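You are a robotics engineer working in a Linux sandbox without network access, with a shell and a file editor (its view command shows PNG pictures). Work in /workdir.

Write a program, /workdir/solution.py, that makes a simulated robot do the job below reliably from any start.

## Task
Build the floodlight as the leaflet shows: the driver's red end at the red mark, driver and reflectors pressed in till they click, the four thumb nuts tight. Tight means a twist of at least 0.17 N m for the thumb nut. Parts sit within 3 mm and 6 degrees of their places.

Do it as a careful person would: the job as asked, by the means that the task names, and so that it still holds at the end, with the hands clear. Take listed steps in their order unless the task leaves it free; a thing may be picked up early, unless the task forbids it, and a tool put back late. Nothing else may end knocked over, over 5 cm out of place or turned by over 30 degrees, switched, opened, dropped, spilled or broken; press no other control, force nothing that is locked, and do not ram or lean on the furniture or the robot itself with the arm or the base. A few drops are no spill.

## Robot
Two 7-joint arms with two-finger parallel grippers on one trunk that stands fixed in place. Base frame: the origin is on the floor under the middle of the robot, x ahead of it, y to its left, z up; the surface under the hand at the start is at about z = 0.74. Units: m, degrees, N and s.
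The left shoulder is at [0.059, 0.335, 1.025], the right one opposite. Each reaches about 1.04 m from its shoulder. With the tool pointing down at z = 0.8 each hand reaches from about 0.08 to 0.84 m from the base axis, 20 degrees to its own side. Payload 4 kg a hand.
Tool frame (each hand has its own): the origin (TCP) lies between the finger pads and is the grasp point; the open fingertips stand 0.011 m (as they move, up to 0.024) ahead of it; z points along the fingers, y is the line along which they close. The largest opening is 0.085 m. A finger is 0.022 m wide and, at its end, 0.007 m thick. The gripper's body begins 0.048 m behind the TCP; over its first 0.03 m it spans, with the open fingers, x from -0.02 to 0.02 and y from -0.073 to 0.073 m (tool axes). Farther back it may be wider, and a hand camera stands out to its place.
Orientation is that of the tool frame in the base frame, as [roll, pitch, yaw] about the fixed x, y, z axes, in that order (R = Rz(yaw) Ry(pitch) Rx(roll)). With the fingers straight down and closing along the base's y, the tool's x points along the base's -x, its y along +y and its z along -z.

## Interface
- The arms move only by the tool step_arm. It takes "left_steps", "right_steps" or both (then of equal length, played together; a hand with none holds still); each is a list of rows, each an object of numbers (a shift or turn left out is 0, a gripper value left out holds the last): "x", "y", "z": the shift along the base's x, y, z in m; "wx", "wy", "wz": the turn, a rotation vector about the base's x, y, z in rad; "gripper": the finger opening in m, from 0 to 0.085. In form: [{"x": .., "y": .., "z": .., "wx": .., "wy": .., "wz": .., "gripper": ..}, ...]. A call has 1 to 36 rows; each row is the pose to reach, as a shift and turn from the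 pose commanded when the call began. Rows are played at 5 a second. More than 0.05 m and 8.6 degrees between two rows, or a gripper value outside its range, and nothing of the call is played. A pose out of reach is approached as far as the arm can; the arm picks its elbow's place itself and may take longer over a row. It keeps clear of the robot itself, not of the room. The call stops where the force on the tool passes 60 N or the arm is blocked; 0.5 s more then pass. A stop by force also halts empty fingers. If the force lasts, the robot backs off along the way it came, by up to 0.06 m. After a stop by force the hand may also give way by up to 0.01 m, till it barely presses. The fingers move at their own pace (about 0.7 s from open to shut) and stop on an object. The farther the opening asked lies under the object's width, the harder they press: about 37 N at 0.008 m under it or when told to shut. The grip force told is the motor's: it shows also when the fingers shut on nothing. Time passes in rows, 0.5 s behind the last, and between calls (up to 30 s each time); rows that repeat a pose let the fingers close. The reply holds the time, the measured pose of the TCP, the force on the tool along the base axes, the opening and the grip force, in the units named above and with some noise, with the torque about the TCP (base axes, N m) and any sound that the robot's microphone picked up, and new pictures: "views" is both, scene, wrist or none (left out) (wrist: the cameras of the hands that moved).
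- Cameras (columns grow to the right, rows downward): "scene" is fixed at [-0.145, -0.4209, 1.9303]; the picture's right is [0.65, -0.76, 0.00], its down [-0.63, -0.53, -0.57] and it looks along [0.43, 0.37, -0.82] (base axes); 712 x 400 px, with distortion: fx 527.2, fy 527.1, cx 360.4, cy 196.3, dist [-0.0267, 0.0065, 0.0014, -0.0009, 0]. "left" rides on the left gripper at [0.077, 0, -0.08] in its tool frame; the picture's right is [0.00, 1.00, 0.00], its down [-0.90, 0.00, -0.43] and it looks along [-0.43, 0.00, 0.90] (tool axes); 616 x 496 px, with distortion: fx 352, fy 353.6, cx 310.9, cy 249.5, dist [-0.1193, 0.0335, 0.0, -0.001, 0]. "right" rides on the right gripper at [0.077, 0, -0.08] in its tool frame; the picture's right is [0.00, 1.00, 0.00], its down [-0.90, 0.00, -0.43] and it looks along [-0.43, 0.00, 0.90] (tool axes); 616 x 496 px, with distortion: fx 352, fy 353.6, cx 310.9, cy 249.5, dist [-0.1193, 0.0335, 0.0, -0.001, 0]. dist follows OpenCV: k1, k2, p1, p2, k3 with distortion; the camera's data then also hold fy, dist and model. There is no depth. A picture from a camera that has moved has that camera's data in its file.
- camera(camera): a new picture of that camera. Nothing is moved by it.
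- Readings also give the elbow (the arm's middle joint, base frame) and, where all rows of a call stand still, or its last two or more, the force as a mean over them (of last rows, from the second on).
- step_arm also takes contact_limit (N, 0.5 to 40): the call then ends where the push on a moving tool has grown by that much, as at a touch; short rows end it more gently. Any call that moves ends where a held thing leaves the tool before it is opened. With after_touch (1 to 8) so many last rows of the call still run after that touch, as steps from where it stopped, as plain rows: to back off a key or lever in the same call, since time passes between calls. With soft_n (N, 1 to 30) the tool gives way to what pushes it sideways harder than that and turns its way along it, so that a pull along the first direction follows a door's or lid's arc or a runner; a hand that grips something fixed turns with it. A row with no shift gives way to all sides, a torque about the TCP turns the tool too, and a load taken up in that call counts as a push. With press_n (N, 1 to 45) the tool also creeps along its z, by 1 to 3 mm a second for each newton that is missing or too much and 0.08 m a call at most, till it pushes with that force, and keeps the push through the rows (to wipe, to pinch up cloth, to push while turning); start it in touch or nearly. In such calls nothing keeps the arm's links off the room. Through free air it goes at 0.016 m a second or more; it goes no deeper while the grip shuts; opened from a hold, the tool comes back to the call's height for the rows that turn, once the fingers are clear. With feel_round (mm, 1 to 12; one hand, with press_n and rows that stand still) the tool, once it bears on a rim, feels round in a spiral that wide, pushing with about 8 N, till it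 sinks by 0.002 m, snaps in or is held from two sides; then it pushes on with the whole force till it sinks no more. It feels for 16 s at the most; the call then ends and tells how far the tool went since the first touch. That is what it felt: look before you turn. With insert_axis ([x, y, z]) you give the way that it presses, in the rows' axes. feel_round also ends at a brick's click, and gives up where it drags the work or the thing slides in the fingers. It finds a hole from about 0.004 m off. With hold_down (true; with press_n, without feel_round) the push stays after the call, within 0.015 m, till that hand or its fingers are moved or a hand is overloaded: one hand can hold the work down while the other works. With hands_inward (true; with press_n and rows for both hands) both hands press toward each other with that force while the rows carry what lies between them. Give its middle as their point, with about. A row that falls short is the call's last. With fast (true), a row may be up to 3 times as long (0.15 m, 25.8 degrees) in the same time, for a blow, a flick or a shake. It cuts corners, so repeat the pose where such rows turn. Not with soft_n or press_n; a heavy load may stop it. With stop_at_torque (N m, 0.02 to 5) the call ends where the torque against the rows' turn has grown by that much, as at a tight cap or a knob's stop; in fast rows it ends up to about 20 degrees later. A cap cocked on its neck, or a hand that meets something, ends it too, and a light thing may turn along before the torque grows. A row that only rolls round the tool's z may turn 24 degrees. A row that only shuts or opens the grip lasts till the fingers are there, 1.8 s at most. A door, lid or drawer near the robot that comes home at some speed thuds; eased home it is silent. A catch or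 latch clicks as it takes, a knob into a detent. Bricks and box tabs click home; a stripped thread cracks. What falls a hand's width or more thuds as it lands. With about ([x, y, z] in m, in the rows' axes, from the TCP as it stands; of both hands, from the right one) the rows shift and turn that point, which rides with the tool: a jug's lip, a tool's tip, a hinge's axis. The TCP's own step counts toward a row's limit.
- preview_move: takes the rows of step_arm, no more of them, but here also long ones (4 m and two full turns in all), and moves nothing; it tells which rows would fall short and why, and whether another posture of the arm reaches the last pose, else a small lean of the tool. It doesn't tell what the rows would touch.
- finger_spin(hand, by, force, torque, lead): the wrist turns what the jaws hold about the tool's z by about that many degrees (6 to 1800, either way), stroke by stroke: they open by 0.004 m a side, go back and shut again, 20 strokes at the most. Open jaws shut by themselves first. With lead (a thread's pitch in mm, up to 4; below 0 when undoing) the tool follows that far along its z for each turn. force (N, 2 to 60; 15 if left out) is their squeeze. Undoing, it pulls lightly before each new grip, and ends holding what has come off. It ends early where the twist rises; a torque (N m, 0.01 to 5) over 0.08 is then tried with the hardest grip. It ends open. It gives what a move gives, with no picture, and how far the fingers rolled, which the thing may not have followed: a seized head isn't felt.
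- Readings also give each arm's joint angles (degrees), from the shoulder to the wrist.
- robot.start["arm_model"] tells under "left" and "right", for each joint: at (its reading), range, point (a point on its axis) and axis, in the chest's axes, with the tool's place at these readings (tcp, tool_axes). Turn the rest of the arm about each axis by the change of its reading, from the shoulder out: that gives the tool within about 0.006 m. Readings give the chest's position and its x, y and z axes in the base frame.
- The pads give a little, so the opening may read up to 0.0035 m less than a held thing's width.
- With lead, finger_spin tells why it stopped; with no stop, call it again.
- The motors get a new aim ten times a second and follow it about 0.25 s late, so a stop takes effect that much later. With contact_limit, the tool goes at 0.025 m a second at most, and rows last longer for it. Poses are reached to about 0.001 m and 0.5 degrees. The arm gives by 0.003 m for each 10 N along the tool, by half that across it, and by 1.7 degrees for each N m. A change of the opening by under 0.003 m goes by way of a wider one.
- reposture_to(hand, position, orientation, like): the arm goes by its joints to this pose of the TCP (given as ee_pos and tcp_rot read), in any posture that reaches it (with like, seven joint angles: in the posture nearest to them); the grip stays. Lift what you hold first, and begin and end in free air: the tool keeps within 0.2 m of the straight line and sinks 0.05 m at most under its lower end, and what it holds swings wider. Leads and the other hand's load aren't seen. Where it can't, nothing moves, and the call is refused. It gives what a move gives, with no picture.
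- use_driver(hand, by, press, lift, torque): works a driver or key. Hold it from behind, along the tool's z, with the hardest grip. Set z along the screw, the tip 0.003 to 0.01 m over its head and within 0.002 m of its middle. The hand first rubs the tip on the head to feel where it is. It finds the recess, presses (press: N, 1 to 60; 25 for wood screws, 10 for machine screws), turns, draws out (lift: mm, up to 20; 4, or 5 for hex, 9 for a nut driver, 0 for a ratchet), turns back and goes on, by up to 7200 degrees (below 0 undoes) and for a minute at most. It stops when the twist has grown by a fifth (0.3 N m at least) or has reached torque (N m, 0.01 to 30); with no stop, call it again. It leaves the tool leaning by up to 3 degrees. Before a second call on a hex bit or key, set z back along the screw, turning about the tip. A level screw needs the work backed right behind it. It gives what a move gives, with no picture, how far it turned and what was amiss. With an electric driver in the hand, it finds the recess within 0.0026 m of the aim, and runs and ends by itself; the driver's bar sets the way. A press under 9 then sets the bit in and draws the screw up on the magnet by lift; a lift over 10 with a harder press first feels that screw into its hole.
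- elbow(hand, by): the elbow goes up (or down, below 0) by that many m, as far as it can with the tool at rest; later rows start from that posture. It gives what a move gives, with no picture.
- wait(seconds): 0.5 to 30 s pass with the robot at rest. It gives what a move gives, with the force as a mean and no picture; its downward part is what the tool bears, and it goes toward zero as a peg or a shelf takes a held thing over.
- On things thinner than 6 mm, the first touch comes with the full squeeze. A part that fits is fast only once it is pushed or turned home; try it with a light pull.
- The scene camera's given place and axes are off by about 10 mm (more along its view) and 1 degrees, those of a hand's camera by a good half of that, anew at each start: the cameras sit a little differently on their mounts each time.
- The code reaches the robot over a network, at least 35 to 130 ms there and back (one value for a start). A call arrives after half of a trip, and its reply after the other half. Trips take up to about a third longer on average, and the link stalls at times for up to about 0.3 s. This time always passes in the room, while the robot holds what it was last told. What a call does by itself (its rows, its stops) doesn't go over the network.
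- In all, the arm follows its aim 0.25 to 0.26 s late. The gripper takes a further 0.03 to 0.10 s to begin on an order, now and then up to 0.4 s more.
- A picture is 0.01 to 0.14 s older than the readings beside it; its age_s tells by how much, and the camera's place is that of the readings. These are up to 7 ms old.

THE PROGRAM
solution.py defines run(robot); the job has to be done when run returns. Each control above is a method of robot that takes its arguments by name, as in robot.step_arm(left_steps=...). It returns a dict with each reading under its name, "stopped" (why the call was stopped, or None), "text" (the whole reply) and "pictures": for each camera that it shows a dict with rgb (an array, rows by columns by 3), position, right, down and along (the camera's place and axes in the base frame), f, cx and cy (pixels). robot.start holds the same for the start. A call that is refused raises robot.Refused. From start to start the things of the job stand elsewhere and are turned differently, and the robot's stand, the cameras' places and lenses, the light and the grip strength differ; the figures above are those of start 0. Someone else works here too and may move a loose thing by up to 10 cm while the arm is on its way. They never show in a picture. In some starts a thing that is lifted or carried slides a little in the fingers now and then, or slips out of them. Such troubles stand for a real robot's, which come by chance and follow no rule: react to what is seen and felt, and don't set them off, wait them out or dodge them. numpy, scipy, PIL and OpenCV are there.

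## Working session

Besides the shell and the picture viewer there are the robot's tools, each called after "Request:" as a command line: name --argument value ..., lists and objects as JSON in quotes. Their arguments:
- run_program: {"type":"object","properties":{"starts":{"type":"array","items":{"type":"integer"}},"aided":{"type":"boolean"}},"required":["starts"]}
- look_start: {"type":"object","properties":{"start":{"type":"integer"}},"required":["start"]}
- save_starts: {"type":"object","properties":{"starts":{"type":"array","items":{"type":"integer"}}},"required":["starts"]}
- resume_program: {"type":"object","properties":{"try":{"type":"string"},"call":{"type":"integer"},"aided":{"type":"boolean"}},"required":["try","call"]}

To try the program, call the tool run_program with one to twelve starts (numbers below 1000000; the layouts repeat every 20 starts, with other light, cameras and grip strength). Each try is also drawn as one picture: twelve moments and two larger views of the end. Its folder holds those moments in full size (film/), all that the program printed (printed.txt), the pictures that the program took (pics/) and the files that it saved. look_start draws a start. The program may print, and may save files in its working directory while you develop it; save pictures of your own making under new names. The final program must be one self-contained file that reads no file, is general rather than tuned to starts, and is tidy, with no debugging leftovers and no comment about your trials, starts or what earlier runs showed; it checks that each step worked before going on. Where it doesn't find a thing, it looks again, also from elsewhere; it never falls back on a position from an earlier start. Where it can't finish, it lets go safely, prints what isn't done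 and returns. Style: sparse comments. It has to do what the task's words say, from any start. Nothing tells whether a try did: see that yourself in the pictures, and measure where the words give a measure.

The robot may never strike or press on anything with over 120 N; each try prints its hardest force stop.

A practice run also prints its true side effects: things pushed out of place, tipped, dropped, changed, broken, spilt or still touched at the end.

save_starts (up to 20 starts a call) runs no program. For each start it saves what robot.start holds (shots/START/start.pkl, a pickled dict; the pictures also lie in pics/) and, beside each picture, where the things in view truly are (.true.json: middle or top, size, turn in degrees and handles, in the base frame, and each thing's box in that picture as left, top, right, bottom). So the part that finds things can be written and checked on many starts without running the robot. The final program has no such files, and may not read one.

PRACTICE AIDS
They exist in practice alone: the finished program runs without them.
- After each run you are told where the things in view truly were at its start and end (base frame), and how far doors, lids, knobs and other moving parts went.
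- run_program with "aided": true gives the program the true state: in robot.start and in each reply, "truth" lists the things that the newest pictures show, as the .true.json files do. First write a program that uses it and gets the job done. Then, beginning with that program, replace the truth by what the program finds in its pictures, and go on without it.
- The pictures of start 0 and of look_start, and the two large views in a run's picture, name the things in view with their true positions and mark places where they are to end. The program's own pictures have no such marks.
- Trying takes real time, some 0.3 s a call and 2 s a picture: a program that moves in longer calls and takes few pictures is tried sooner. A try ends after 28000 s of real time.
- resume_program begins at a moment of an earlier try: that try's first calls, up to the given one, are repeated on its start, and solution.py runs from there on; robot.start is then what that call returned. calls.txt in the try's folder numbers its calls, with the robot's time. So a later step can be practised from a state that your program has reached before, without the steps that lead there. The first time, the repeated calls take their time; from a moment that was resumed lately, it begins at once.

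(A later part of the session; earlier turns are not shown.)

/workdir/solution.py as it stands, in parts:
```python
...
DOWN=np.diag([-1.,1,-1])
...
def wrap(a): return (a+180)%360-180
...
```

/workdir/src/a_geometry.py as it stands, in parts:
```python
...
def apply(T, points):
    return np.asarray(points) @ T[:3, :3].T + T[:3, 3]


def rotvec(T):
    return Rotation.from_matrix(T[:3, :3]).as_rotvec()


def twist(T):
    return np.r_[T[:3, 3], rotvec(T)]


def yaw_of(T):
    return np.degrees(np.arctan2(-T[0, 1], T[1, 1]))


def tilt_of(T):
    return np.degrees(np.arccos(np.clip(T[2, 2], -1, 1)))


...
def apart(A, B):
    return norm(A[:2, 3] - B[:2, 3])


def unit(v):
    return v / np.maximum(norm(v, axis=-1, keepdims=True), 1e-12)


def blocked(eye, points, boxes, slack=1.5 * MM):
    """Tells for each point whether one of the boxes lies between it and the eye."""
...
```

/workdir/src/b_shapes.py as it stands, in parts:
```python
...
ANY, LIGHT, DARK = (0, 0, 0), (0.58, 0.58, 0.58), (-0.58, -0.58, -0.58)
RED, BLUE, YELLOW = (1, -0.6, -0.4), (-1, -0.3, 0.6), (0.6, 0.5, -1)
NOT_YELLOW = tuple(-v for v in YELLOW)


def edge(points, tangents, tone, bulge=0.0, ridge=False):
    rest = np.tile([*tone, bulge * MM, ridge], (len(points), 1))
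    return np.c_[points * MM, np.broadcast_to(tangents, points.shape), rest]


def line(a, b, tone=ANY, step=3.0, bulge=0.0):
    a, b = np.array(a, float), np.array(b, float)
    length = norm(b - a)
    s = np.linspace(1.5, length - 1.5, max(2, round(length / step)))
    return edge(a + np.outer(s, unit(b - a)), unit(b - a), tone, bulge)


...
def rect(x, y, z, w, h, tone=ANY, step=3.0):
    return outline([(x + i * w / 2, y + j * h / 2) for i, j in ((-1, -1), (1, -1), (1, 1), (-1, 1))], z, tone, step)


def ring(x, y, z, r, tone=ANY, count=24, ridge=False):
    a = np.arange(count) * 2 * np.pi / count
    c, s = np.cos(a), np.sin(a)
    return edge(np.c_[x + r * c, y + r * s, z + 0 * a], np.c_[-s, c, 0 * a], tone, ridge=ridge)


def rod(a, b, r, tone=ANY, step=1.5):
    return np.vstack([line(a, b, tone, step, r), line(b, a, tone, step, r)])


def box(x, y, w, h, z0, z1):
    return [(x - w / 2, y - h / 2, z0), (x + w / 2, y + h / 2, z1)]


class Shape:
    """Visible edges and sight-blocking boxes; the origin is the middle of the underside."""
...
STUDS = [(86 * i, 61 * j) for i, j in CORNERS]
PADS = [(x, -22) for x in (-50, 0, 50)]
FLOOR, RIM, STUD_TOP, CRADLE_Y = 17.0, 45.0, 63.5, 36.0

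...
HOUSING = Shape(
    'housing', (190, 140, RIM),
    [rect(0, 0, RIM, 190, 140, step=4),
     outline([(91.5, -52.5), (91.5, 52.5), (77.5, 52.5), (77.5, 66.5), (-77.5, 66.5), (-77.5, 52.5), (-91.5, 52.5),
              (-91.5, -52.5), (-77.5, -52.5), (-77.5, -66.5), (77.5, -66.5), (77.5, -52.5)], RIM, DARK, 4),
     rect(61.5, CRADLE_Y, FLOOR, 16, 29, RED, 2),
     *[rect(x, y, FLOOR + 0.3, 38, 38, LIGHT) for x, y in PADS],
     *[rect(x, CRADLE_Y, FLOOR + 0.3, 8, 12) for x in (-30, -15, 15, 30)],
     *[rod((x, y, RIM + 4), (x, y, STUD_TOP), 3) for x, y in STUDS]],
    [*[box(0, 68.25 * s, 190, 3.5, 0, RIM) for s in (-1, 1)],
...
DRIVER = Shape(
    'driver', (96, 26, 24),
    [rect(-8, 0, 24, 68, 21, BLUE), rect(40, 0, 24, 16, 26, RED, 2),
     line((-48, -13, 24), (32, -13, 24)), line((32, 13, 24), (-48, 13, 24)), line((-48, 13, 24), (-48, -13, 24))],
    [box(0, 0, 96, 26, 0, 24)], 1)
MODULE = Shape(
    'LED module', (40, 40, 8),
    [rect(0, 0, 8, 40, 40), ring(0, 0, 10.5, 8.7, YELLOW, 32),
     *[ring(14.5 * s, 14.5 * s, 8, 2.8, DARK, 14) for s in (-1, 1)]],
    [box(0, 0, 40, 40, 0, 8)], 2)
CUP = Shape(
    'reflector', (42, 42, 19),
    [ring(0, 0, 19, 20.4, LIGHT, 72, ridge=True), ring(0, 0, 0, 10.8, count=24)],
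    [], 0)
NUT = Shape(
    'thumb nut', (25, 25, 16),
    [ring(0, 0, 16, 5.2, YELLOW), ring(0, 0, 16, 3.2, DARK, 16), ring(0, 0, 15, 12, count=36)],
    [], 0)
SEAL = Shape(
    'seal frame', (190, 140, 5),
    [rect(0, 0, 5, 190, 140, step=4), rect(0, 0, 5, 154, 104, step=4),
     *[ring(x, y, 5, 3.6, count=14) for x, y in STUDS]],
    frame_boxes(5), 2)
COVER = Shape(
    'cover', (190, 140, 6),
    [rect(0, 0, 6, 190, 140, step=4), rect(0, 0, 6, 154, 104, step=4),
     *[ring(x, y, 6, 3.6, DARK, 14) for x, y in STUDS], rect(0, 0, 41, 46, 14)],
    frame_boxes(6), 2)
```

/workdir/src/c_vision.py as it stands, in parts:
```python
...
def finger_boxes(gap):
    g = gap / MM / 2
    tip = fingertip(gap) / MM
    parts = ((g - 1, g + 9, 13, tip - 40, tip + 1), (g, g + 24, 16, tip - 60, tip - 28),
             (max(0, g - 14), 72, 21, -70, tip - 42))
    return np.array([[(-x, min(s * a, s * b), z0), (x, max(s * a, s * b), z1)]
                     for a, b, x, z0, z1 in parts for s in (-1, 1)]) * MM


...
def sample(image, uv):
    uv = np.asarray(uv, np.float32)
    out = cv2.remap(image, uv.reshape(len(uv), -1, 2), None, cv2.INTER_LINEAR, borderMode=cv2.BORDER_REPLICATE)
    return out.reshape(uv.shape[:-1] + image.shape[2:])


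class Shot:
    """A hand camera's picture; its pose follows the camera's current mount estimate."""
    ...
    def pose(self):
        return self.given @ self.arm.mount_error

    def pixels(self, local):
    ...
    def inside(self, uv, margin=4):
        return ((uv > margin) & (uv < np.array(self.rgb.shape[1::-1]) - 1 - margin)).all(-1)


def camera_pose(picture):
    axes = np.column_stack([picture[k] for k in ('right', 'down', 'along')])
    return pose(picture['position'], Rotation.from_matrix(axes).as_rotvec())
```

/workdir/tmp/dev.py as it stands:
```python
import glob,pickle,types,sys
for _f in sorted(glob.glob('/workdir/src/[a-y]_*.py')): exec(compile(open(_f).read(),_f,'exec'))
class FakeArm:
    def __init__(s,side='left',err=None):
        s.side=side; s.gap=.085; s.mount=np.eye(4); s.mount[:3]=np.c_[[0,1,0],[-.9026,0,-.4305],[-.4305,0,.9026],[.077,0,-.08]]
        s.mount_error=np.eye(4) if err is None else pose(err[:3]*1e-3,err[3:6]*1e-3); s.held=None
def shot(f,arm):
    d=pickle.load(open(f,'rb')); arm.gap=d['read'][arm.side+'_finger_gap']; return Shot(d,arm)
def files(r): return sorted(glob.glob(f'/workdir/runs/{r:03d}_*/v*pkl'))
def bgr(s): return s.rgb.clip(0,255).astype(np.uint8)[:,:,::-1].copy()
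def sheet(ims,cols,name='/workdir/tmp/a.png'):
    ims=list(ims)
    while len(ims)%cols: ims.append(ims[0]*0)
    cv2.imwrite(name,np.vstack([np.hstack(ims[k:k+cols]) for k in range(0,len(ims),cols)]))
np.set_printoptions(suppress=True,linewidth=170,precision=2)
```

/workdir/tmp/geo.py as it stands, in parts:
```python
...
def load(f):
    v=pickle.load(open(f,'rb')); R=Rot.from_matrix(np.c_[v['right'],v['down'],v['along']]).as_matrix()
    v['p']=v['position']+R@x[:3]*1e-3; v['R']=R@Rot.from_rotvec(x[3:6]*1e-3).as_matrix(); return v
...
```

View /workdir/tmp/a.png

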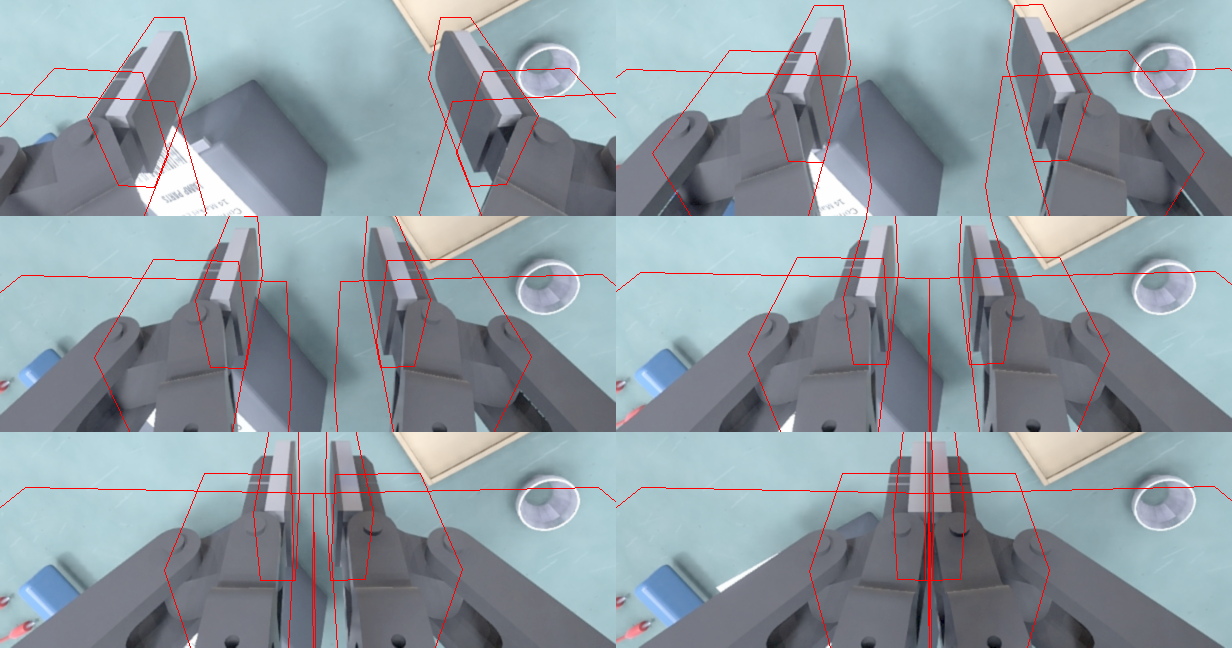

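```bash
cd /workdir; python3 - <<'E'
import re
s=open('src/b_shapes.py').read()
s=s.replace("""    rest = np.tile([*tone, bulge * MM, ridge], (len(points), 1))
""","""    rest = np.tile([*tone, bulge * MM, ridge, 0], (len(points), 1))
""")
s=s.replace('''def box(x, y''','''def slab(edges, thickness):
    """Marks a top outline as a plate's: where its side shows, the lower edge counts instead."""
    edges[:, 11] = thickness * MM
    return edges


def flipped(edges):
    edges[:, 3:6] *= -1
    return edges


def box(x, y''')
s=s.replace("[rect(0, 0, 8, 40, 40), ring","[slab(rect(0, 0, 8, 40, 40), 8), ring")
s=s.replace("""    [rect(0, 0, 5, 190, 140, step=4), rect(0, 0, 5, 154, 104, step=4),
     *[ring(x, y, 5, 3.6, count=14) for x, y in STUDS]],""","""    [slab(rect(0, 0, 5, 190, 140, step=4), 5), slab(flipped(rect(0, 0, 5, 154, 104, step=4)), 5)],""")
s=s.replace("[rect(0, 0, 6, 190, 140, step=4), rect(0, 0, 6, 154, 104, step=4),","[slab(rect(0, 0, 6, 190, 140, step=4), 6), slab(flipped(rect(0, 0, 6, 154, 104, YELLOW, 4)), 2),")
open('src/b_shapes.py','w').write(s)
s=open('src/c_vision.py').read()
s=s.replace("""    parts = ((g - 1, g + 9, 13, tip - 40, tip + 1), (g, g + 24, 16, tip - 60, tip - 28),
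             (max(0, g - 14), 72, 21, -70, tip - 42))""","""    parts = ((g - 1, g + 9, 12.5, tip - 40, tip + 0.5), (g, g + 15, 12, tip - 40, tip - 14),
             (g - 1, g + 22, 16, tip - 60, tip - 34), (max(0, g - 8), 72, 21, -70, tip - 50))""")
s+='''class Thing:
    def __init__(self, shape, where):
        self.shape, self.pose = shape, where
        self.seat = None  # its pose in the housing, once it is built in


def visible_edges(shot, thing, others):
    """The thing's edge points that the shot can show: camera coordinates, pixels, normals and rows."""
    edges = thing.shape.edges
    to_camera = inv(shot.pose) @ thing.pose
    eye = inv(to_camera)[:3, 3]
    points, along = edges[:, :3].copy(), edges[:, 3:6]
    points += edges[:, 9:10] * unit(np.cross(along, eye - points))
    side_shows = np.sum(np.cross(along, (0, 0, 1)) * (eye - points), 1) > 0
    points[:, 2] -= edges[:, 11] * side_shows
    local = apply(to_camera, points)
    uv = shot.pixels(local)
    keep = np.flatnonzero(shot.inside(uv) & (local[:, 2] > 0.03))
    covers = [(shot.tool, finger_boxes(shot.gap)), (thing.pose, thing.shape.boxes)]
    covers += [(o.pose, o.shape.boxes) for o in others if o is not thing and apart(o.pose, thing.pose) < 0.25]
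    for where, boxes in covers:
        T = inv(where) @ thing.pose
        keep = keep[~blocked(apply(T, eye), apply(T, points[keep]), boxes)]
    step = unit(shot.pixels(local[keep] + 1e-4 * along[keep] @ to_camera[:3, :3].T) - uv[keep])
    return local[keep], uv[keep], np.c_[step[:, 1], -step[:, 0]], edges[keep]


def find_edges(shot, uv, normal, edges, reach):
    """Searches along each normal; gives the offset of the best edge (px) and its strength."""
    offsets = np.arange(-np.ceil(reach) - 2.5, np.ceil(reach) + 2.6, 0.5)
    line_uv = uv[:, None] + offsets[:, None] * normal[:, None]
    aside = np.c_[-normal[:, 1], normal[:, 0]][:, None]
    profile = sum(sample(shot.rgb, line_uv + k * aside) for k in (-1.2, 0, 1.2)) / 3
    slope = (profile[:, 6:-2] - profile[:, 2:-6]) / 2
    crest = (2 * profile[:, 4:-4] - profile[:, 8:] - profile[:, :-8]) / 4
    tone = edges[:, None, 6:9]
    signed = np.sum(np.where(edges[:, None, 10:11] > 0, crest, slope) * tone, 2)
    response = np.where(tone.any(2), signed, norm(slope, axis=2))
    before, here, after = response[:, :-2], response[:, 1:-1], response[:, 2:]
    offsets = offsets[5:-5]
    merit = np.sqrt(np.maximum(here, 0)) * ((here >= before) & (here > after)) * np.exp(-(offsets / reach) ** 2)
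    pick = np.arange(len(uv)), merit.argmax(1)
    a, b, c = before[pick], here[pick], after[pick]
    shift = np.clip(0.25 * (c - a) / np.maximum(2 * b - a - c, 1e-6), -0.25, 0.25)
    return offsets[pick[1]] + shift, np.where(merit[pick] > 0, b, 0)


def adjust(shots, things, freedom, reaches, others=(), cameras=()):
    """Moves the things (and the mounts of the given cameras) till their edges match the shots.

    freedom: the expected error of each thing along and about its own axes (mm, degrees).
    reaches: how far edges are sought in each round (mm). Gives (share, count) of matching points per thing.
    """
    first = [t.pose.copy() for t in things]
    scale = np.repeat([MM, np.pi / 180], 3)
    stiffness = np.concatenate([np.asarray(freedom) * scale] * len(things)
                               + [np.repeat([6.0, 0.7], 3) * scale] * len(cameras)) ** -2.0
    for reach in reaches:
        H = np.diag(stiffness)
        g = -stiffness * np.concatenate([twist(inv(a) @ t.pose) for a, t in zip(first, things)]
                                        + [twist(c.mount_error) for c in cameras])
        tally = np.zeros((len(things), 2))
        for (i, thing), shot in itertools.product(enumerate(things), shots):
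            local, uv, normal, edges = visible_edges(shot, thing, others)
            if len(uv) < 8:
                continue
            span = max(2.0, reach * MM * shot.focal[0] / np.median(local[:, 2]))
            miss, strength = find_edges(shot, uv, normal, edges, span)
            weight = np.clip((strength - 1.5) / 8, 0, 1) / (1 + (miss / (0.3 * span)) ** 2)
            tally[i] += np.sum((strength > 2.5) & (abs(miss) < 1.0)), len(uv)
            rise = np.column_stack([np.sum((shot.pixels(local + d) - uv) * normal, 1) for d in np.eye(3) * 1e-5]) / 1e-5
            to_thing = inv(thing.pose) @ shot.pose
            turned = rise @ to_thing[:3, :3].T
            J, index = np.c_[turned, np.cross(apply(to_thing, local), turned)], np.arange(6) + 6 * i
            if shot.arm in cameras:
                J = np.c_[J, -rise, -np.cross(local, rise)]
                index = np.r_[index, np.arange(6) + 6 * (len(things) + cameras.index(shot.arm))]
            H[np.ix_(index, index)] += J.T @ (J * weight[:, None])
            g[index] += J.T @ (weight * miss)
        steps = [pose(s[:3], s[3:]) for s in np.linalg.solve(H, g).reshape(-1, 6)]
        for thing, step in zip(things, steps):
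            thing.pose = thing.pose @ step
        for camera, step in zip(cameras, steps[len(things):]):
            camera.mount_error = camera.mount_error @ step
    return [(good / max(seen, 1), int(good)) for good, seen in tally]


'''
open('src/c_vision.py','w').write(s)
E
cat >> tmp/dev.py <<'E'
def overlay(s,things,others=(),zoom=1,crop=None):
    im=cv2.resize(bgr(s),None,fx=zoom,fy=zoom,interpolation=cv2.INTER_CUBIC); allp=[]
    for t in things:
        l,uv,n,e=visible_edges(s,t,others)
        if len(uv)<1: continue
        m,st=find_edges(s,uv,n,e,2.0); allp.append(uv)
        for p,a,b in zip(uv,m,st): cv2.circle(im,tuple((((p+.5)*zoom-.5)*16).round().astype(int)),12,(0,255,0) if b>2.5 and abs(a)<1 else (255,0,255),-1,cv2.LINE_AA,4)
    if crop:
        c=(np.vstack(allp).mean(0) if allp else np.array([308,248]))*zoom
        im=cv2.getRectSubPix(im,crop,tuple(c.round()))
    return im
E
cd tmp; cat > g4.py <<'E'
from dev import *
import time
arm=FakeArm('left',np.load('he6.npy'))
S=[shot(f,arm) for f in files(4)]; S3=[shot(f,arm) for f in files(3)[:17]]
H=Thing(HOUSING,at(.363,.185,.74,4.3)@at(0,-.0137))
T=[H,Thing(DRIVER,at(.373,-.113,.746,-99)),Thing(SEAL,at(.342,.429,.758,-75)),Thing(COVER,at(.501,.471,.758,-75))]+[Thing(MODULE,at(.4445,y,.754,-90)) for y in (-.021,-.093,-.165)]+[Thing(CUP,at(.369,-.021,.746))]+[Thing(NUT,at(*p)) for p in ((.333,.057,.74),(.32,-.018,.746),(.259,-.061,.746))]
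t=time.time(); q=adjust(S,T,(5,5,5,1,1,3),(3,2,1,1,1,1),T,[arm]); print(time.time()-t,twist(arm.mount_error)*1000)
for t,a in zip(T,q): print(t.shape.name,t.pose[:3,3]*1000,round(yaw_of(t.pose),2),round(tilt_of(t.pose),2),np.round(a,2))
def probe(name,thing,edges,shots,reach=1.0):
    # offset of a curve: outward (mm) and up (mm)
    sh=Shape('p',(1,1,1),[edges],thing.shape.boxes/MM,1); th=Thing(sh,thing.pose); A=[];b=[]
    for s in shots:
        l,uv,n,e=visible_edges(s,th,T)
        if len(uv)<2 or np.median(l[:,2])>.24: continue
        m,st=find_edges(s,uv,n,e,max(2,reach*.352/np.median(l[:,2]))); R=(inv(s.pose)@th.pose)[:3,:3]
        out=np.cross(e[:,3:6],(0,0,1))@R.T if not e[0,9] else unit(np.cross(e[:,3:6]@R.T,-l))
        J=np.c_[[np.sum((s.pixels(l+d*1e-4)-uv)*n,1)*10 for d in (out,R[:,2],R[:,0],R[:,1])]].T; k=st>4; A.append(J[k]); b.append(m[k])
    A=np.vstack(A);b=np.concatenate(b);x=np.zeros(4)
    for i in range(15):
        w=1/(1+((b-A@x)/.4)**2); x=np.linalg.solve(A.T@(A*w[:,None])+np.diag([.01,.01,1,1]),A.T@(w*b))
    print(f'{name:14s} out,up,dx,dy',x,len(b),'res',round(np.median(abs(b-A@x)),2))
if __name__=='__main__':
  Z=S+S3
  probe('rim out',H,rect(0,0,RIM,190,140),Z); probe('rim in',H,rect(0,0,RIM,183,133,DARK),Z); probe('red',H,rect(61.5,36,FLOOR,16,29,RED,2),Z)
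  probe('blk',H,np.vstack([line((77.5,52.5,RIM),(77.5,66,RIM),DARK),line((-77.5,-52.5,RIM),(-77.5,-66,RIM),DARK),line((91,52.5,RIM),(77.5,52.5,RIM),DARK),line((-91,-52.5,RIM),(-77.5,-52.5,RIM),DARK)]),Z)
  for x,y in PADS: probe('pad',H,rect(x,y,FLOOR+.3,38,38,LIGHT),Z)
  for x in (-30,-15,15,30): probe('contact',H,rect(x,36,FLOOR+.3,8,12),Z)
  for x,y in STUDS: probe('stud',H,rod((x,y,RIM+4),(x,y,STUD_TOP),3),Z); probe('studtop',H,ring(x,y,STUD_TOP,2.6),Z)
  for x in (-50,0,50):
    for s in (1,-1): probe('pin',H,rod((x+14.5*s,-22+14.5*s,FLOOR-1),(x+14.5*s,-22+14.5*s,FLOOR+8),1.8,DARK),Z)
  M=T[4]; probe('mod',M,slab(rect(0,0,8,40,40),8),S); probe('modtop',M,rect(0,0,8,40,40),S); probe('led',M,ring(0,0,10.5,8.7,YELLOW),S); probe('boss',M,ring(0,0,10.5,10.2),S)
  for s in (1,-1): probe('hole',M,ring(14.5*s,14.5*s,8,2.8,DARK),S)
  D=T[1]; probe('label',D,rect(-8,0,24,68,21,BLUE),S,2); probe('label y',D,np.vstack([line((-40,-10.5,24),(24,-10.5,24),BLUE),line((24,10.5,24),(-40,10.5,24),BLUE)]),S);probe('label x',D,np.vstack([line((26,-10.5,24),(26,10.5,24),BLUE),line((-42,10.5,24),(-42,-10.5,24),BLUE)]),S,2)
  probe('redcap',D,rect(40,0,24,16,26,RED,2),S); probe('top',D,rect(0,0,24,96,26),S)
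  C=T[7]; probe('cuprim',C,ring(0,0,19,20.4,LIGHT,72,True),S); probe('cuphole',C,ring(0,0,2,10.8),S,2)
  N=T[10]; probe('brass',N,ring(0,0,16,5.2,YELLOW),S); probe('bore',N,ring(0,0,16,3.2,DARK),S); probe('knurl',N,ring(0,0,15,12),S)
  for n,t,h in (('seal',T[2],5),('cover',T[3],6)):
    probe(n,t,slab(rect(0,0,h,190,140),h),S); probe(n+' in',t,slab(flipped(rect(0,0,h,154,104)),h if h==5 else 0),S)
    for x,y in STUDS[:2]: probe('hole',t,ring(x,y,h,3.6),S)
  probe('handle',T[3],rect(0,0,41,46,14),S)
E
python3 g4.py
```

```text
3.126349687576294 [-0.65  2.11 -1.57 -5.62  1.48  0.23]
housing [363.75 171.05 740.58] 4.34 0.22 [   0.77 1898.  ]
driver [ 373.18 -112.53  745.39] -99.06 0.42 [   0.68 2679.  ]
seal frame [342.09 429.72 757.67] -75.18 0.04 [   0.81 3532.  ]
cover [500.64 471.67 757.95] -75.2 0.09 [   0.8 4132. ]
LED module [444.43 -20.93 753.96] -90.21 0.4 [   0.81 1959.  ]
LED module [444.19 -92.94 754.01] -90.21 0.12 [   0.79 2016.  ]
LED module [ 443.91 -164.95  754.01] -90.24 0.12 [   0.79 1010.  ]
reflector [368.63 -20.69 746.05] -0.0 0.34 [   0.84 2321.  ]
thumb nut [332.4   57.06 740.01] 0.0 0.17 [   0.83 1200.  ]
thumb nut [319.62 -17.43 745.98] 0.0 0.19 [   0.79 1569.  ]
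thumb nut [258.39 -60.21 745.91] 0.0 0.23 [   0.84 1279.  ]
rim out        out,up,dx,dy [-0.35 -0.19 -0.28  0.24] 3494 res 0.39
rim in         out,up,dx,dy [-0.05 -0.37 -0.35  0.22] 3064 res 0.25
red            out,up,dx,dy [-0.39  0.62  0.71  0.28] 491 res 0.18
blk            out,up,dx,dy [-0.17 -0.23 -0.26  0.1 ] 213 res 0.22
pad            out,up,dx,dy [ 0.01 -0.11 -0.32  0.22] 862 res 0.17
pad            out,up,dx,dy [-0.01 -0.12 -0.26  0.22] 926 res 0.16
pad            out,up,dx,dy [-0.03 -0.07 -0.24  0.24] 927 res 0.15
contact        out,up,dx,dy [-0.15 -0.22 -0.36  0.31] 238 res 0.15
contact        out,up,dx,dy [-0.16 -0.24 -0.32  0.31] 238 res 0.14
contact        out,up,dx,dy [-0.13 -0.04 -0.27  0.3 ] 241 res 0.17
contact        out,up,dx,dy [-0.14 -0.06 -0.27  0.29] 238 res 0.19
stud           out,up,dx,dy [-0.13 -0.01 -0.1   0.06] 299 res 0.58
studtop        out,up,dx,dy [-0.59 -0.36 -0.11  0.01] 376 res 0.43
stud           out,up,dx,dy [-0.07 -0.01 -0.2   0.05] 152 res 0.19
studtop        out,up,dx,dy [-0.61 -0.79 -0.24  0.04] 140 res 0.3
stud           out,up,dx,dy [-0.06  0.   -0.23  0.09] 299 res 0.27
studtop        out,up,dx,dy [-0.64 -0.35 -0.21  0.13] 360 res 0.22
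stud           out,up,dx,dy [ 0.06 -0.   -0.18  0.07] 289 res 0.33
studtop        out,up,dx,dy [-0.6  -0.74 -0.19  0.05] 323 res 0.36
pin            out,up,dx,dy [ 0.07 -0.   -0.18  0.24] 224 res 0.14
pin            out,up,dx,dy [ 0.07  0.   -0.26  0.17] 198 res 0.15
pin            out,up,dx,dy [ 0.12  0.   -0.18  0.17] 235 res 0.18
pin            out,up,dx,dy [ 0.08  0.   -0.22  0.13] 204 res 0.14
pin            out,up,dx,dy [ 0.12  0.   -0.09  0.21] 213 res 0.15
pin            out,up,dx,dy [ 0.08  0.   -0.13  0.18] 207 res 0.16
mod            out,up,dx,dy [-0.08  0.11  0.03  0.04] 1022 res 0.24
modtop         out,up,dx,dy [-0.03  0.03  0.05 -0.02] 1059 res 0.27
led            out,up,dx,dy [-0.46  0.5   0.06 -0.01] 479 res 0.24
boss           out,up,dx,dy [ 0.24 -0.38  0.06 -0.06] 463 res 0.3
hole           out,up,dx,dy [-0.11 -0.24  0.03 -0.09] 492 res 0.35
hole           out,up,dx,dy [-0.08 -0.14  0.02 -0.06] 513 res 0.33
label          out,up,dx,dy [-0.61  0.73 -0.6   0.05] 1544 res 0.28
label y        out,up,dx,dy [-0.59  0.8   0.    0.05] 1112 res 0.26
label x        out,up,dx,dy [-1.02  0.59 -0.98  0.  ] 324 res 0.18
redcap         out,up,dx,dy [-0.01 -0.03 -0.08 -0.03] 565 res 0.33
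top            out,up,dx,dy [-0.13  0.05  0.03 -0.01] 1943 res 0.36
cuprim         out,up,dx,dy [-0.06  0.02 -0.   -0.  ] 1978 res 0.23
cuphole        out,up,dx,dy [ 0.03  1.08 -0.17  0.05] 659 res 0.68
brass          out,up,dx,dy [-0.26 -0.01 -0.01 -0.01] 415 res 0.22
bore           out,up,dx,dy [ 0.2  -0.19 -0.01 -0.02] 417 res 0.28
knurl          out,up,dx,dy [ 0.16  0.07 -0.04  0.03] 398 res 0.52
seal           out,up,dx,dy [-0.01 -0.14 -0.03  0.01] 1891 res 0.21
seal in        out,up,dx,dy [-0.06  0.56 -0.04  0.07] 1399 res 0.25
hole           out,up,dx,dy [ 0.22 -0.07 -0.02 -0.06] 262 res 0.23
hole           out,up,dx,dy [ 0.12 -0.11 -0.24  0.02] 120 res 0.17
cover          out,up,dx,dy [-0.27  0.12  0.   -0.01] 1649 res 0.24
cover in       out,up,dx,dy [-0.12 -0.24  0.05 -0.14] 1303 res 0.2
hole           out,up,dx,dy [ 0.11 -0.05  0.07 -0.13] 144 res 0.14
hole           out,up,dx,dy [ 0.08 -0.16  0.05 -0.13] 159 res 0.23
handle         out,up,dx,dy [-0.05 -1.02 -0.47  0.23] 305 res 0.58
```

```bash
cd /workdir; python3 - <<'E'
s=open('src/b_shapes.py').read()
for a,b in (("17.0, 45.0, 63.5, 36.0","17.5, 45.5, 63.5, 36.0"),("rect(0, 0, RIM, 190, 140, step=4)","rect(0, 0, RIM, 189.5, 139.5, step=4)"),
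 ("rect(61.5, CRADLE_Y, FLOOR, 16, 29, RED, 2)","rect(62.5, CRADLE_Y, FLOOR + 0.6, 15.2, 28.2, RED, 2)"),
 ("(x, y, STUD_TOP), 3)","(x, y, STUD_TOP), 2.9)"),
 ("rect(-8, 0, 24, 68, 21, BLUE), rect(40, 0, 24, 16, 26, RED, 2),","rect(-9, 0, 24, 66, 19.8, BLUE), rect(40, 0, 23.4, 16, 26, RED, 2), rect(-8, 0, 23.4, 80, 25.8)],"),
 ("     line((-48, -13, 24), (32, -13, 24)), line((32, 13, 24), (-48, 13, 24)), line((-48, 13, 24), (-48, -13, 24))],\n",""),
 ("ring(0, 0, 10.5, 8.7, YELLOW, 32)","ring(0, 0, 11, 8.25, YELLOW, 32)"),("8, 2.8, DARK","7.9, 2.7, DARK"),
 ("ring(0, 0, 0, 10.8, count=24)","ring(0, 0, 3, 10.8, count=16)"),("16, 5.2, YELLOW), ring(0, 0, 16, 3.2, DARK, 16), ring(0, 0, 15, 12,","16, 5, YELLOW), ring(0, 0, 15.8, 3.4, DARK, 16), ring(0, 0, 15, 12.15,"),
 ("slab(rect(0, 0, 6, 190, 140, step=4), 6), slab(flipped(rect(0, 0, 6, 154, 104, YELLOW, 4)), 2),","slab(rect(0, 0, 6, 189.6, 139.6, step=4), 6), flipped(rect(0, 0, 5.8, 154, 104, YELLOW, 4)),"),
 ("6, 3.6, DARK, 14) for x, y in STUDS], rect(0, 0, 41, 46, 14)]","6, 3.7, DARK, 14) for x, y in STUDS], slab(rect(0, 0, 40, 46, 14), 9)]"),
 ("NOT_YELLOW = tuple(-v for v in YELLOW)\n","")):
    assert a in s,a
    s=s.replace(a,b)
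open('src/b_shapes.py','w').write(s)
E
cat > src/e_arm.py <<'E'
# ---------------------------------------------------------------- arms

class Trouble(Exception):
    """A step did not work out."""


class Arm:
    def __init__(self, robot, side):
        self.robot, self.side, self.sign = robot, side, 1 if side == 'left' else -1
        model = robot.start['arm_model'][side]
        points = np.array(model['point'])
        upper, fore = norm(points[3] - points[1]), norm(points[5] - points[3])
        self.shoulder = points[1] + robot.start['chest position']
        self.hand_length = norm(points[5] - model['tcp'])
        self.far, self.near = np.sqrt(upper ** 2 + fore ** 2 + 2 * upper * fore * np.cos(np.radians(model['range'][3])))
        self.read(robot.start)
        self.mount = inv(self.pose) @ camera_pose(robot.start['pictures'][side])
        self.mount_error = np.eye(4)
        self.rest = at(self.shoulder[0] + 0.26, self.shoulder[1] + 0.26 * self.sign, TABLE + 0.32) @ DOWN

    def read(self, reply):
        def get(name):
            return reply[f'{self.side}_{name}']
        self.pose = pose(get('ee_pos'), Rotation.from_euler('xyz', get('tcp_rot'), degrees=True).as_rotvec())
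        self.gap, self.force = get('finger_gap'), np.array(get('ft_force'))
        self.roll = get('joint angles')[6]
        return reply

    def margin(self, T):
        """How far inside the arm's reach this tool pose lies."""
        d = norm(T[:3, 3] - self.hand_length * T[:3, 2] - self.shoulder)
        return min(d - self.near, self.far - d)

    def bearing(self, T):
        return np.degrees(np.arctan2(T[1, 3] - self.shoulder[1], T[0, 3] - self.shoulder[0]))

    def wind(self, T):
        """How far the wrist is wound up from facing away from the shoulder; 180 is mid-range."""
        return 160 + wrap(self.sign * (yaw_of(T) - self.bearing(T)) - 160)

    def path(self, goal, step=0.04, start=None):
        """Poses on the way to the goal, turning the way round that the wrist allows."""
        if start is None:
            start = self.pose
            wound = 180 - self.roll + wrap(self.wind(start) - 180 + self.roll)
        else:
            wound = self.wind(start)
        turn = wrap(yaw_of(goal) - yaw_of(start))
        if abs(turn) > 12 or apart(start, goal) > 0.08:
            turn = self.sign * (self.wind(goal) - wound) + self.bearing(goal) - self.bearing(start)
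        lean0, lean1 = (rotvec(at(yaw=-yaw_of(T)) @ T @ DOWN) for T in (start, goal))
        shift = goal[:3, 3] - start[:3, 3]
        count = int(max(norm(shift) / step, np.hypot(turn, np.degrees(norm(lean1 - lean0))) / 7.5)) + 1
        poses = []
        for u in np.arange(1, count + 1) / count:
            T = at(*(start[:3, 3] + u * shift), yaw_of(start) + u * turn)
            T = T @ pose(rotvec=lean0 + u * (lean1 - lean0)) @ DOWN
            wrist = T[:3, 3] - self.hand_length * T[:3, 2] - self.shoulder
            lack = np.sqrt(max(0, (self.near + 0.02) ** 2 - wrist[2] ** 2)) - norm(wrist[:2])
            T[:2, 3] += unit(wrist[:2]) * np.clip(lack, 0, 0.5 * min(u, 1 - u) * norm(shift))
            poses.append(T)
        return poses

    def play(self, poses, gripper=None, **options):
        """Runs through the poses; the reply's 'stopped' tells of a touch."""
        origin = self.pose
        for first in range(0, len(poses), 36):
            part = poses[first:first + 36]
            moves = [np.r_[T[:3, 3] - origin[:3, 3], rotvec(T @ inv(origin))].tolist() for T in part]
            rows = [dict(zip(('x', 'y', 'z', 'wx', 'wy', 'wz'), move)) for move in moves]
            if gripper is not None:
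                rows[0]['gripper'] = float(np.clip(gripper, 0, 0.085))
            reply = self.read(self.robot.step_arm(**{f'{self.side}_steps': rows}, **options))
            if reply['stopped']:
                break
            if 'out of reach' in reply['text']:
                raise Trouble(f'the {self.side} arm fell short of a pose')
            origin = part[-1]
        return reply

    def move(self, goal, gripper=None, step=0.04):
        poses = self.path(goal, step)
        reply = self.play(poses + poses[-1:] * 2, gripper)
        if reply['stopped']:
            raise Trouble(f'the {self.side} arm was stopped: {reply["stopped"]}')

    def shoot(self):
        return Shot(self.robot.camera(camera=self.side)['pictures'][self.side], self)

    def viewpoint(self, point, distance, wind, lean=0.0):
        """The tool pose that points the camera at the point."""
        T = at(yaw=self.bearing(at(*point)) + self.sign * wind) @ pose(rotvec=(0, -np.radians(lean), 0)) @ DOWN
        T[:3, 3] = point - apply(T @ self.mount, (0, -0.12 * distance, distance))
        return T


E
cat > src/z_log.py <<'E'


import pickle as _pk
_N = [0]
_shoot = Arm.shoot
def _logged_shoot(self, tag='s'):
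    o = self.robot.camera(camera=self.side)
    d = dict(o['pictures'][self.side]); d['truth'] = o.get('truth'); d['read'] = {self.side + '_finger_gap': self.gap}
    d['side'] = self.side; d['mount'] = self.mount; d['err'] = self.mount_error
    _N[0] += 1
    e = dict(d); e['rgb'] = cv2.imencode('.png', d['rgb'])[1]
    _pk.dump(e, open(f'v{_N[0]:03d}_{self.side}.pkl', 'wb'))
    s = Shot(d, self); s.n = _N[0]; s.truth = d['truth']
    return s
Arm.shoot = _logged_shoot
E
cat src/a_* src/b_* src/c_* src/e_* src/z_log.py > solution.py; cat >> solution.py <<'E'
def run(robot):
    L,R=Arm(robot,'left'),Arm(robot,'right'); T=list(robot.start['truth'])
    L.move(L.rest)
    for arm,ys,name in ((R,(-0.42,-0.08),'led module'),(L,(0.56,0.2),'floodlight housing')):
        for x,y in ((.35,ys[0]),(.56,ys[0]),(.56,ys[1]),(.35,ys[1])):
            arm.move(at(x,y,1.07)@pose(rotvec=(0,np.radians(8),0))@DOWN); T+=arm.shoot().truth
        c=np.array([t for t in T if t['name']==name][1 if arm is R else 0]['centre']); c[2]=.765
        for wind,lean,d in ((0,15,.22),(90,-20,.22),(180,0,.2),(270,12,.22),(130,0,.17)):
            V=arm.viewpoint(c,d,wind,lean)
            if arm.margin(V)<.01: print('skip',wind); continue
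            try: arm.move(V)
            except Trouble as e: print(e,wind)
            T+=arm.shoot().truth
        arm.move(arm.rest)
    _pk.dump(T,open('truth.pkl','wb'))
E
```

```text
(no output)
```

Request:
run_program --starts '[1,5,7,8,9,16]' --aided true

```text
start 1: the program ran to its end; ended at 92 s after 42 calls; force stops 0; side effects: none; picture: runs/005_start1/film.png
truly, at the start (base frame, m): floodlight housing middle [0.462, 0.156, 0.772], turned -146.0 degrees; led module middle [0.445, -0.043, 0.759], turned -90.0 degrees; led module middle [0.445, -0.115, 0.759], turned -90.0 degrees; led module middle [0.445, -0.187, 0.759], turned -90.0 degrees; seal frame middle [0.322, 0.472, 0.76], turned -96.0 degrees; glazed cover middle [0.496, 0.476, 0.778], turned -90.0 degrees; led driver middle [0.529, -0.08, 0.758], turned 68.0 degrees; reflector cup middle [0.265, 0.275, 0.749], turned 44.0 degrees; reflector cup middle [0.256, 0.128, 0.749], turned -18.0 degrees; reflector cup middle [0.462, -0.284, 0.749], turned 151.0 degrees; thumb nut middle [0.243, 0.021, 0.748], turned 142.0 degrees; thumb nut middle [0.314, -0.104, 0.754], turned 85.0 degrees; thumb nut middle [0.379, -0.119, 0.754], turned 63.0 degrees; thumb nut middle [0.383, -0.21, 0.754], turned -140.0 degrees; address label middle [0.545, -0.395, 0.815], turned -90.0 degrees; floodlight leaflet middle [0.729, 0.248, 0.873], turned -86.0 degrees
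truly, at the end (base frame, m): floodlight housing middle [0.462, 0.156, 0.772], turned -146.0 degrees; led module middle [0.445, -0.187, 0.759], turned -90.0 degrees; seal frame middle [0.322, 0.472, 0.76], turned -96.0 degrees; glazed cover middle [0.496, 0.476, 0.778], turned -90.0 degrees; led driver middle [0.529, -0.08, 0.758], turned 68.0 degrees; reflector cup middle [0.265, 0.275, 0.749], turned 44.0 degrees; reflector cup middle [0.256, 0.128, 0.749], turned -18.0 degrees; reflector cup middle [0.462, -0.284, 0.749], turned 151.0 degrees; thumb nut middle [0.243, 0.021, 0.748], turned 142.0 degrees; thumb nut middle [0.383, -0.21, 0.754], turned -140.0 degrees; floodlight cover board middle [0.397, 0.464, 0.749], turned -96.0 degrees; red banana plug middle [0.469, -0.71, 0.746], turned 0.0 degrees; red banana plug middle [0.511, -0.71, 0.746], turned 0.0 degrees; address label middle [0.545, -0.395, 0.815], turned -90.0 degrees; red patch lead middle [0.49, -0.823, 0.742]; label feeder middle [0.571, -0.395, 0.777], turned -90.0 degrees

start 5: the program ran to its end; ended at 91 s after 42 calls; force stops 0; side effects: none; picture: runs/005_start5/film.png
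truly, at the start (base frame, m): floodlight housing middle [0.505, 0.195, 0.772], turned -111.0 degrees; led module middle [0.495, 0.007, 0.759], turned -90.0 degrees; led module middle [0.495, -0.065, 0.759], turned -90.0 degrees; led module middle [0.495, -0.137, 0.759], turned -90.0 degrees; seal frame middle [0.381, 0.505, 0.76], turned -95.0 degrees; glazed cover middle [0.599, 0.572, 0.774], turned 60.0 degrees; led driver middle [0.598, -0.117, 0.758], turned 95.0 degrees; reflector cup middle [0.331, 0.196, 0.749], turned -155.0 degrees; reflector cup middle [0.572, 0.025, 0.755], turned 111.0 degrees; reflector cup middle [0.331, -0.233, 0.749], turned -144.0 degrees; thumb nut middle [0.304, 0.025, 0.754], turned 50.0 degrees; thumb nut middle [0.305, -0.077, 0.754], turned 41.0 degrees; thumb nut middle [0.347, -0.092, 0.754], turned 90.0 degrees; thumb nut middle [0.41, -0.24, 0.748], turned 140.0 degrees; address label middle [0.595, -0.345, 0.815], turned -90.0 degrees; floodlight parts board middle [0.455, -0.065, 0.747], turned -90.0 degrees
truly, at the end (base frame, m): floodlight housing middle [0.505, 0.195, 0.772], turned -111.0 degrees; led module middle [0.495, 0.007, 0.759], turned -90.0 degrees; led module middle [0.495, -0.065, 0.759], turned -90.0 degrees; led module middle [0.495, -0.137, 0.759], turned -90.0 degrees; seal frame middle [0.381, 0.505, 0.76], turned -95.0 degrees; glazed cover middle [0.599, 0.572, 0.774], turned 60.0 degrees; led driver middle [0.598, -0.117, 0.758], turned 95.0 degrees; reflector cup middle [0.331, 0.196, 0.749], turned -155.0 degrees; reflector cup middle [0.572, 0.025, 0.755], turned 111.0 degrees; reflector cup middle [0.331, -0.233, 0.749], turned -144.0 degrees; thumb nut middle [0.304, 0.025, 0.754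], turned 50.0 degrees; thumb nut middle [0.305, -0.077, 0.754], turned 41.0 degrees; thumb nut middle [0.347, -0.092, 0.754], turned 90.0 degrees; thumb nut middle [0.41, -0.24, 0.748], turned 140.0 degrees; floodlight cover board middle [0.457, 0.499, 0.749], turned -95.0 degrees; red banana plug middle [0.519, -0.661, 0.746], turned 0.0 degrees

start 7: the program ran to its end; ended at 92 s after 42 calls; force stops 0; side effects: none; picture: runs/005_start7/film.png
truly, at the start (base frame, m): floodlight housing middle [0.542, 0.06, 0.772], turned -19.0 degrees; led module middle [0.545, -0.143, 0.759], turned -90.0 degrees; led module middle [0.545, -0.215, 0.759], turned -90.0 degrees; led module middle [0.545, -0.287, 0.759], turned -90.0 degrees; seal frame middle [0.433, 0.338, 0.76], turned -92.0 degrees; glazed cover middle [0.653, 0.394, 0.777], turned 177.0 degrees; led driver middle [0.631, -0.254, 0.758], turned 115.0 degrees; reflector cup middle [0.425, -0.428, 0.749], turned -62.0 degrees; reflector cup middle [0.511, -0.4, 0.749], turned -53.0 degrees; reflector cup middle [0.469, -0.287, 0.755], turned 90.0 degrees; thumb nut middle [0.327, -0.022, 0.748], turned -124.0 degrees; thumb nut middle [0.447, -0.118, 0.754], turned 36.0 degrees; thumb nut middle [0.42, -0.244, 0.754], turned -110.0 degrees; thumb nut middle [0.397, -0.296, 0.754], turned 90.0 degrees; floodlight parts board middle [0.505, -0.215, 0.747], turned -90.0 degrees; address label middle [0.645, -0.495, 0.815], turned -90.0 degrees
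truly, at the end (base frame, m): floodlight housing middle [0.542, 0.06, 0.772], turned -19.0 degrees; led module middle [0.545, -0.143, 0.759], turned -90.0 degrees; led module middle [0.545, -0.215, 0.759], turned -90.0 degrees; led module middle [0.545, -0.287, 0.759], turned -90.0 degrees; seal frame middle [0.433, 0.338, 0.76], turned -92.0 degrees; glazed cover middle [0.653, 0.394, 0.777], turned 177.0 degrees; led driver middle [0.631, -0.254, 0.758], turned 115.0 degrees; reflector cup middle [0.425, -0.428, 0.749], turned -62.0 degrees; reflector cup middle [0.511, -0.4, 0.749], turned -53.0 degrees; reflector cup middle [0.469, -0.287, 0.755], turned 90.0 degrees; thumb nut middle [0.327, -0.022, 0.748], turned -124.0 degrees; thumb nut middle [0.447, -0.118, 0.754], turned 36.0 degrees; thumb nut middle [0.42, -0.244, 0.754], turned -110.0 degrees; thumb nut middle [0.397, -0.296, 0.754], turned 90.0 degrees; address label middle [0.645, -0.495, 0.815], turned -90.0 degrees; floodlight cover board middle [0.509, 0.335, 0.749], turned -92.0 degrees

start 8: the program ran to its end; ended at 101 s after 43 calls; force stops 0; side effects: none; picture: runs/005_start8/film.png
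truly, at the start (base frame, m): floodlight housing middle [0.34, 0.032, 0.772], turned -76.0 degrees; led module middle [0.445, -0.143, 0.759], turned -90.0 degrees; led module middle [0.445, -0.215, 0.759], turned -90.0 degrees; led module middle [0.445, -0.287, 0.759], turned -90.0 degrees; seal frame middle [0.321, 0.337, 0.76], turned -93.0 degrees; glazed cover middle [0.484, 0.329, 0.778], turned -93.0 degrees; led driver middle [0.506, -0.185, 0.758], turned 83.0 degrees; reflector cup middle [0.57, 0.093, 0.749], turned -40.0 degrees; reflector cup middle [0.513, -0.366, 0.749], turned 166.0 degrees; reflector cup middle [0.41, -0.366, 0.749], turned 100.0 degrees; thumb nut middle [0.23, -0.152, 0.75], turned 165.0 degrees; thumb nut middle [0.252, -0.218, 0.754], turned -33.0 degrees; thumb nut middle [0.29, -0.268, 0.754], turned -95.0 degrees; thumb nut middle [0.315, -0.427, 0.748], turned 170.0 degrees; address label middle [0.545, -0.495, 0.815], turned -90.0 degrees; label feeder middle [0.571, -0.495, 0.777], turned -90.0 degrees
truly, at the end (base frame, m): floodlight housing middle [0.34, 0.032, 0.772], turned -76.0 degrees; led module middle [0.445, -0.143, 0.759], turned -90.0 degrees; led module middle [0.445, -0.215, 0.759], turned -90.0 degrees; led module middle [0.445, -0.287, 0.759], turned -90.0 degrees; seal frame middle [0.321, 0.337, 0.76], turned -93.0 degrees; glazed cover middle [0.484, 0.329, 0.778], turned -93.0 degrees; led driver middle [0.506, -0.185, 0.758], turned 83.0 degrees; reflector cup middle [0.57, 0.093, 0.749], turned -40.0 degrees; reflector cup middle [0.513, -0.366, 0.749], turned 166.0 degrees; reflector cup middle [0.41, -0.366, 0.749], turned 100.0 degrees; thumb nut middle [0.29, -0.268, 0.754], turned -95.0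 degrees; thumb nut middle [0.315, -0.427, 0.748], turned 170.0 degrees; address label middle [0.545, -0.495, 0.815], turned -90.0 degrees; label feeder middle [0.571, -0.495, 0.777], turned -90.0 degrees; red banana plug middle [0.469, -0.811, 0.746], turned 0.0 degrees; floodlight cover board middle [0.397, 0.334, 0.749], turned -93.0 degrees

start 9: the program ran to its end; ended at 94 s after 42 calls; force stops 0; side effects: none; picture: runs/005_start9/film.png
truly, at the start (base frame, m): floodlight housing middle [0.566, 0.025, 0.772], turned 176.0 degrees; led module middle [0.548, -0.146, 0.759], turned -87.0 degrees; led module middle [0.551, -0.218, 0.759], turned -87.0 degrees; led module middle [0.554, -0.29, 0.759], turned -87.0 degrees; seal frame middle [0.439, 0.386, 0.76], turned -101.0 degrees; glazed cover middle [0.687, 0.402, 0.776], turned -108.0 degrees; led driver middle [0.608, -0.185, 0.758], turned 78.0 degrees; reflector cup middle [0.369, -0.396, 0.749], turned 118.0 degrees; reflector cup middle [0.648, -0.29, 0.755], turned -77.0 degrees; reflector cup middle [0.386, 0.072, 0.749], turned -72.0 degrees; thumb nut middle [0.468, -0.144, 0.754], turned 163.0 degrees; thumb nut middle [0.336, -0.237, 0.75], turned -14.0 degrees; thumb nut middle [0.388, -0.263, 0.754], turned -136.0 degrees; thumb nut middle [0.431, -0.308, 0.754], turned 93.0 degrees; floodlight parts board middle [0.511, -0.22, 0.747], turned -87.0 degrees; address label middle [0.645, -0.495, 0.815], turned -90.0 degrees
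truly, at the end (base frame, m): floodlight housing middle [0.566, 0.025, 0.772], turned 176.0 degrees; led module middle [0.548, -0.146, 0.759], turned -87.0 degrees; led module middle [0.551, -0.218, 0.759], turned -87.0 degrees; led module middle [0.554, -0.29, 0.759], turned -87.0 degrees; seal frame middle [0.439, 0.386, 0.76], turned -101.0 degrees; glazed cover middle [0.687, 0.402, 0.776], turned -108.0 degrees; led driver middle [0.608, -0.185, 0.758], turned 78.0 degrees; reflector cup middle [0.369, -0.396, 0.749], turned 118.0 degrees; reflector cup middle [0.648, -0.29, 0.755], turned -77.0 degrees; reflector cup middle [0.386, 0.072, 0.749], turned -72.0 degrees; thumb nut middle [0.468, -0.144, 0.754], turned 163.0 degrees; thumb nut middle [0.336, -0.237, 0.75], turned -14.0 degrees; thumb nut middle [0.388, -0.263, 0.754], turned -136.0 degrees; thumb nut middle [0.431, -0.308, 0.754], turned 93.0 degrees; address label middle [0.645, -0.495, 0.815], turned -90.0 degrees; floodlight cover board middle [0.514, 0.372, 0.749], turned -101.0 degrees

start 16: the program ran to its end; ended at 93 s after 43 calls; force stops 0; side effects: none; picture: runs/005_start16/film.png
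truly, at the start (base frame, m): floodlight housing middle [0.369, 0.154, 0.772], turned -109.0 degrees; led module middle [0.435, -0.056, 0.759], turned -91.0 degrees; led module middle [0.435, -0.128, 0.759], turned -91.0 degrees; led module middle [0.434, -0.2, 0.759], turned -91.0 degrees; seal frame middle [0.317, 0.433, 0.76], turned -88.0 degrees; glazed cover middle [0.481, 0.437, 0.778], turned -88.0 degrees; led driver middle [0.589, -0.152, 0.752], turned 75.0 degrees; reflector cup middle [0.541, 0.193, 0.749], turned -20.0 degrees; reflector cup middle [0.308, -0.307, 0.749], turned -127.0 degrees; reflector cup middle [0.35, -0.136, 0.755], turned 59.0 degrees; thumb nut middle [0.388, -0.068, 0.754], turned -82.0 degrees; thumb nut middle [0.253, -0.095, 0.754], turned -40.0 degrees; thumb nut middle [0.286, -0.153, 0.754], turned 89.0 degrees; thumb nut middle [0.361, -0.221, 0.754], turned 33.0 degrees; address label middle [0.545, -0.395, 0.815], turned -90.0 degrees; floodlight leaflet middle [0.742, 0.173, 0.873], turned -83.0 degrees
truly, at the end (base frame, m): floodlight housing middle [0.369, 0.154, 0.772], turned -109.0 degrees; led module middle [0.435, -0.128, 0.759], turned -91.0 degrees; led module middle [0.434, -0.2, 0.759], turned -91.0 degrees; seal frame middle [0.317, 0.433, 0.76], turned -88.0 degrees; glazed cover middle [0.481, 0.437, 0.778], turned -88.0 degrees; led driver middle [0.589, -0.152, 0.752], turned 75.0 degrees; reflector cup middle [0.541, 0.193, 0.749], turned -20.0 degrees; reflector cup middle [0.308, -0.307, 0.749], turned -127.0 degrees; reflector cup middle [0.35, -0.136, 0.755], turned 59.0 degrees; thumb nut middle [0.388, -0.068, 0.754], turned -82.0 degrees; thumb nut middle [0.253, -0.095, 0.754],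 turned -40.0 degrees; thumb nut middle [0.286, -0.153, 0.754], turned 89.0 degrees; thumb nut middle [0.361, -0.221, 0.754], turned 33.0 degrees; floodlight cover board middle [0.393, 0.435, 0.749], turned -88.0 degrees; red banana plug middle [0.469, -0.71, 0.746], turned 0.0 degrees; red banana plug middle [0.511, -0.71, 0.746], turned 0.0 degrees
```

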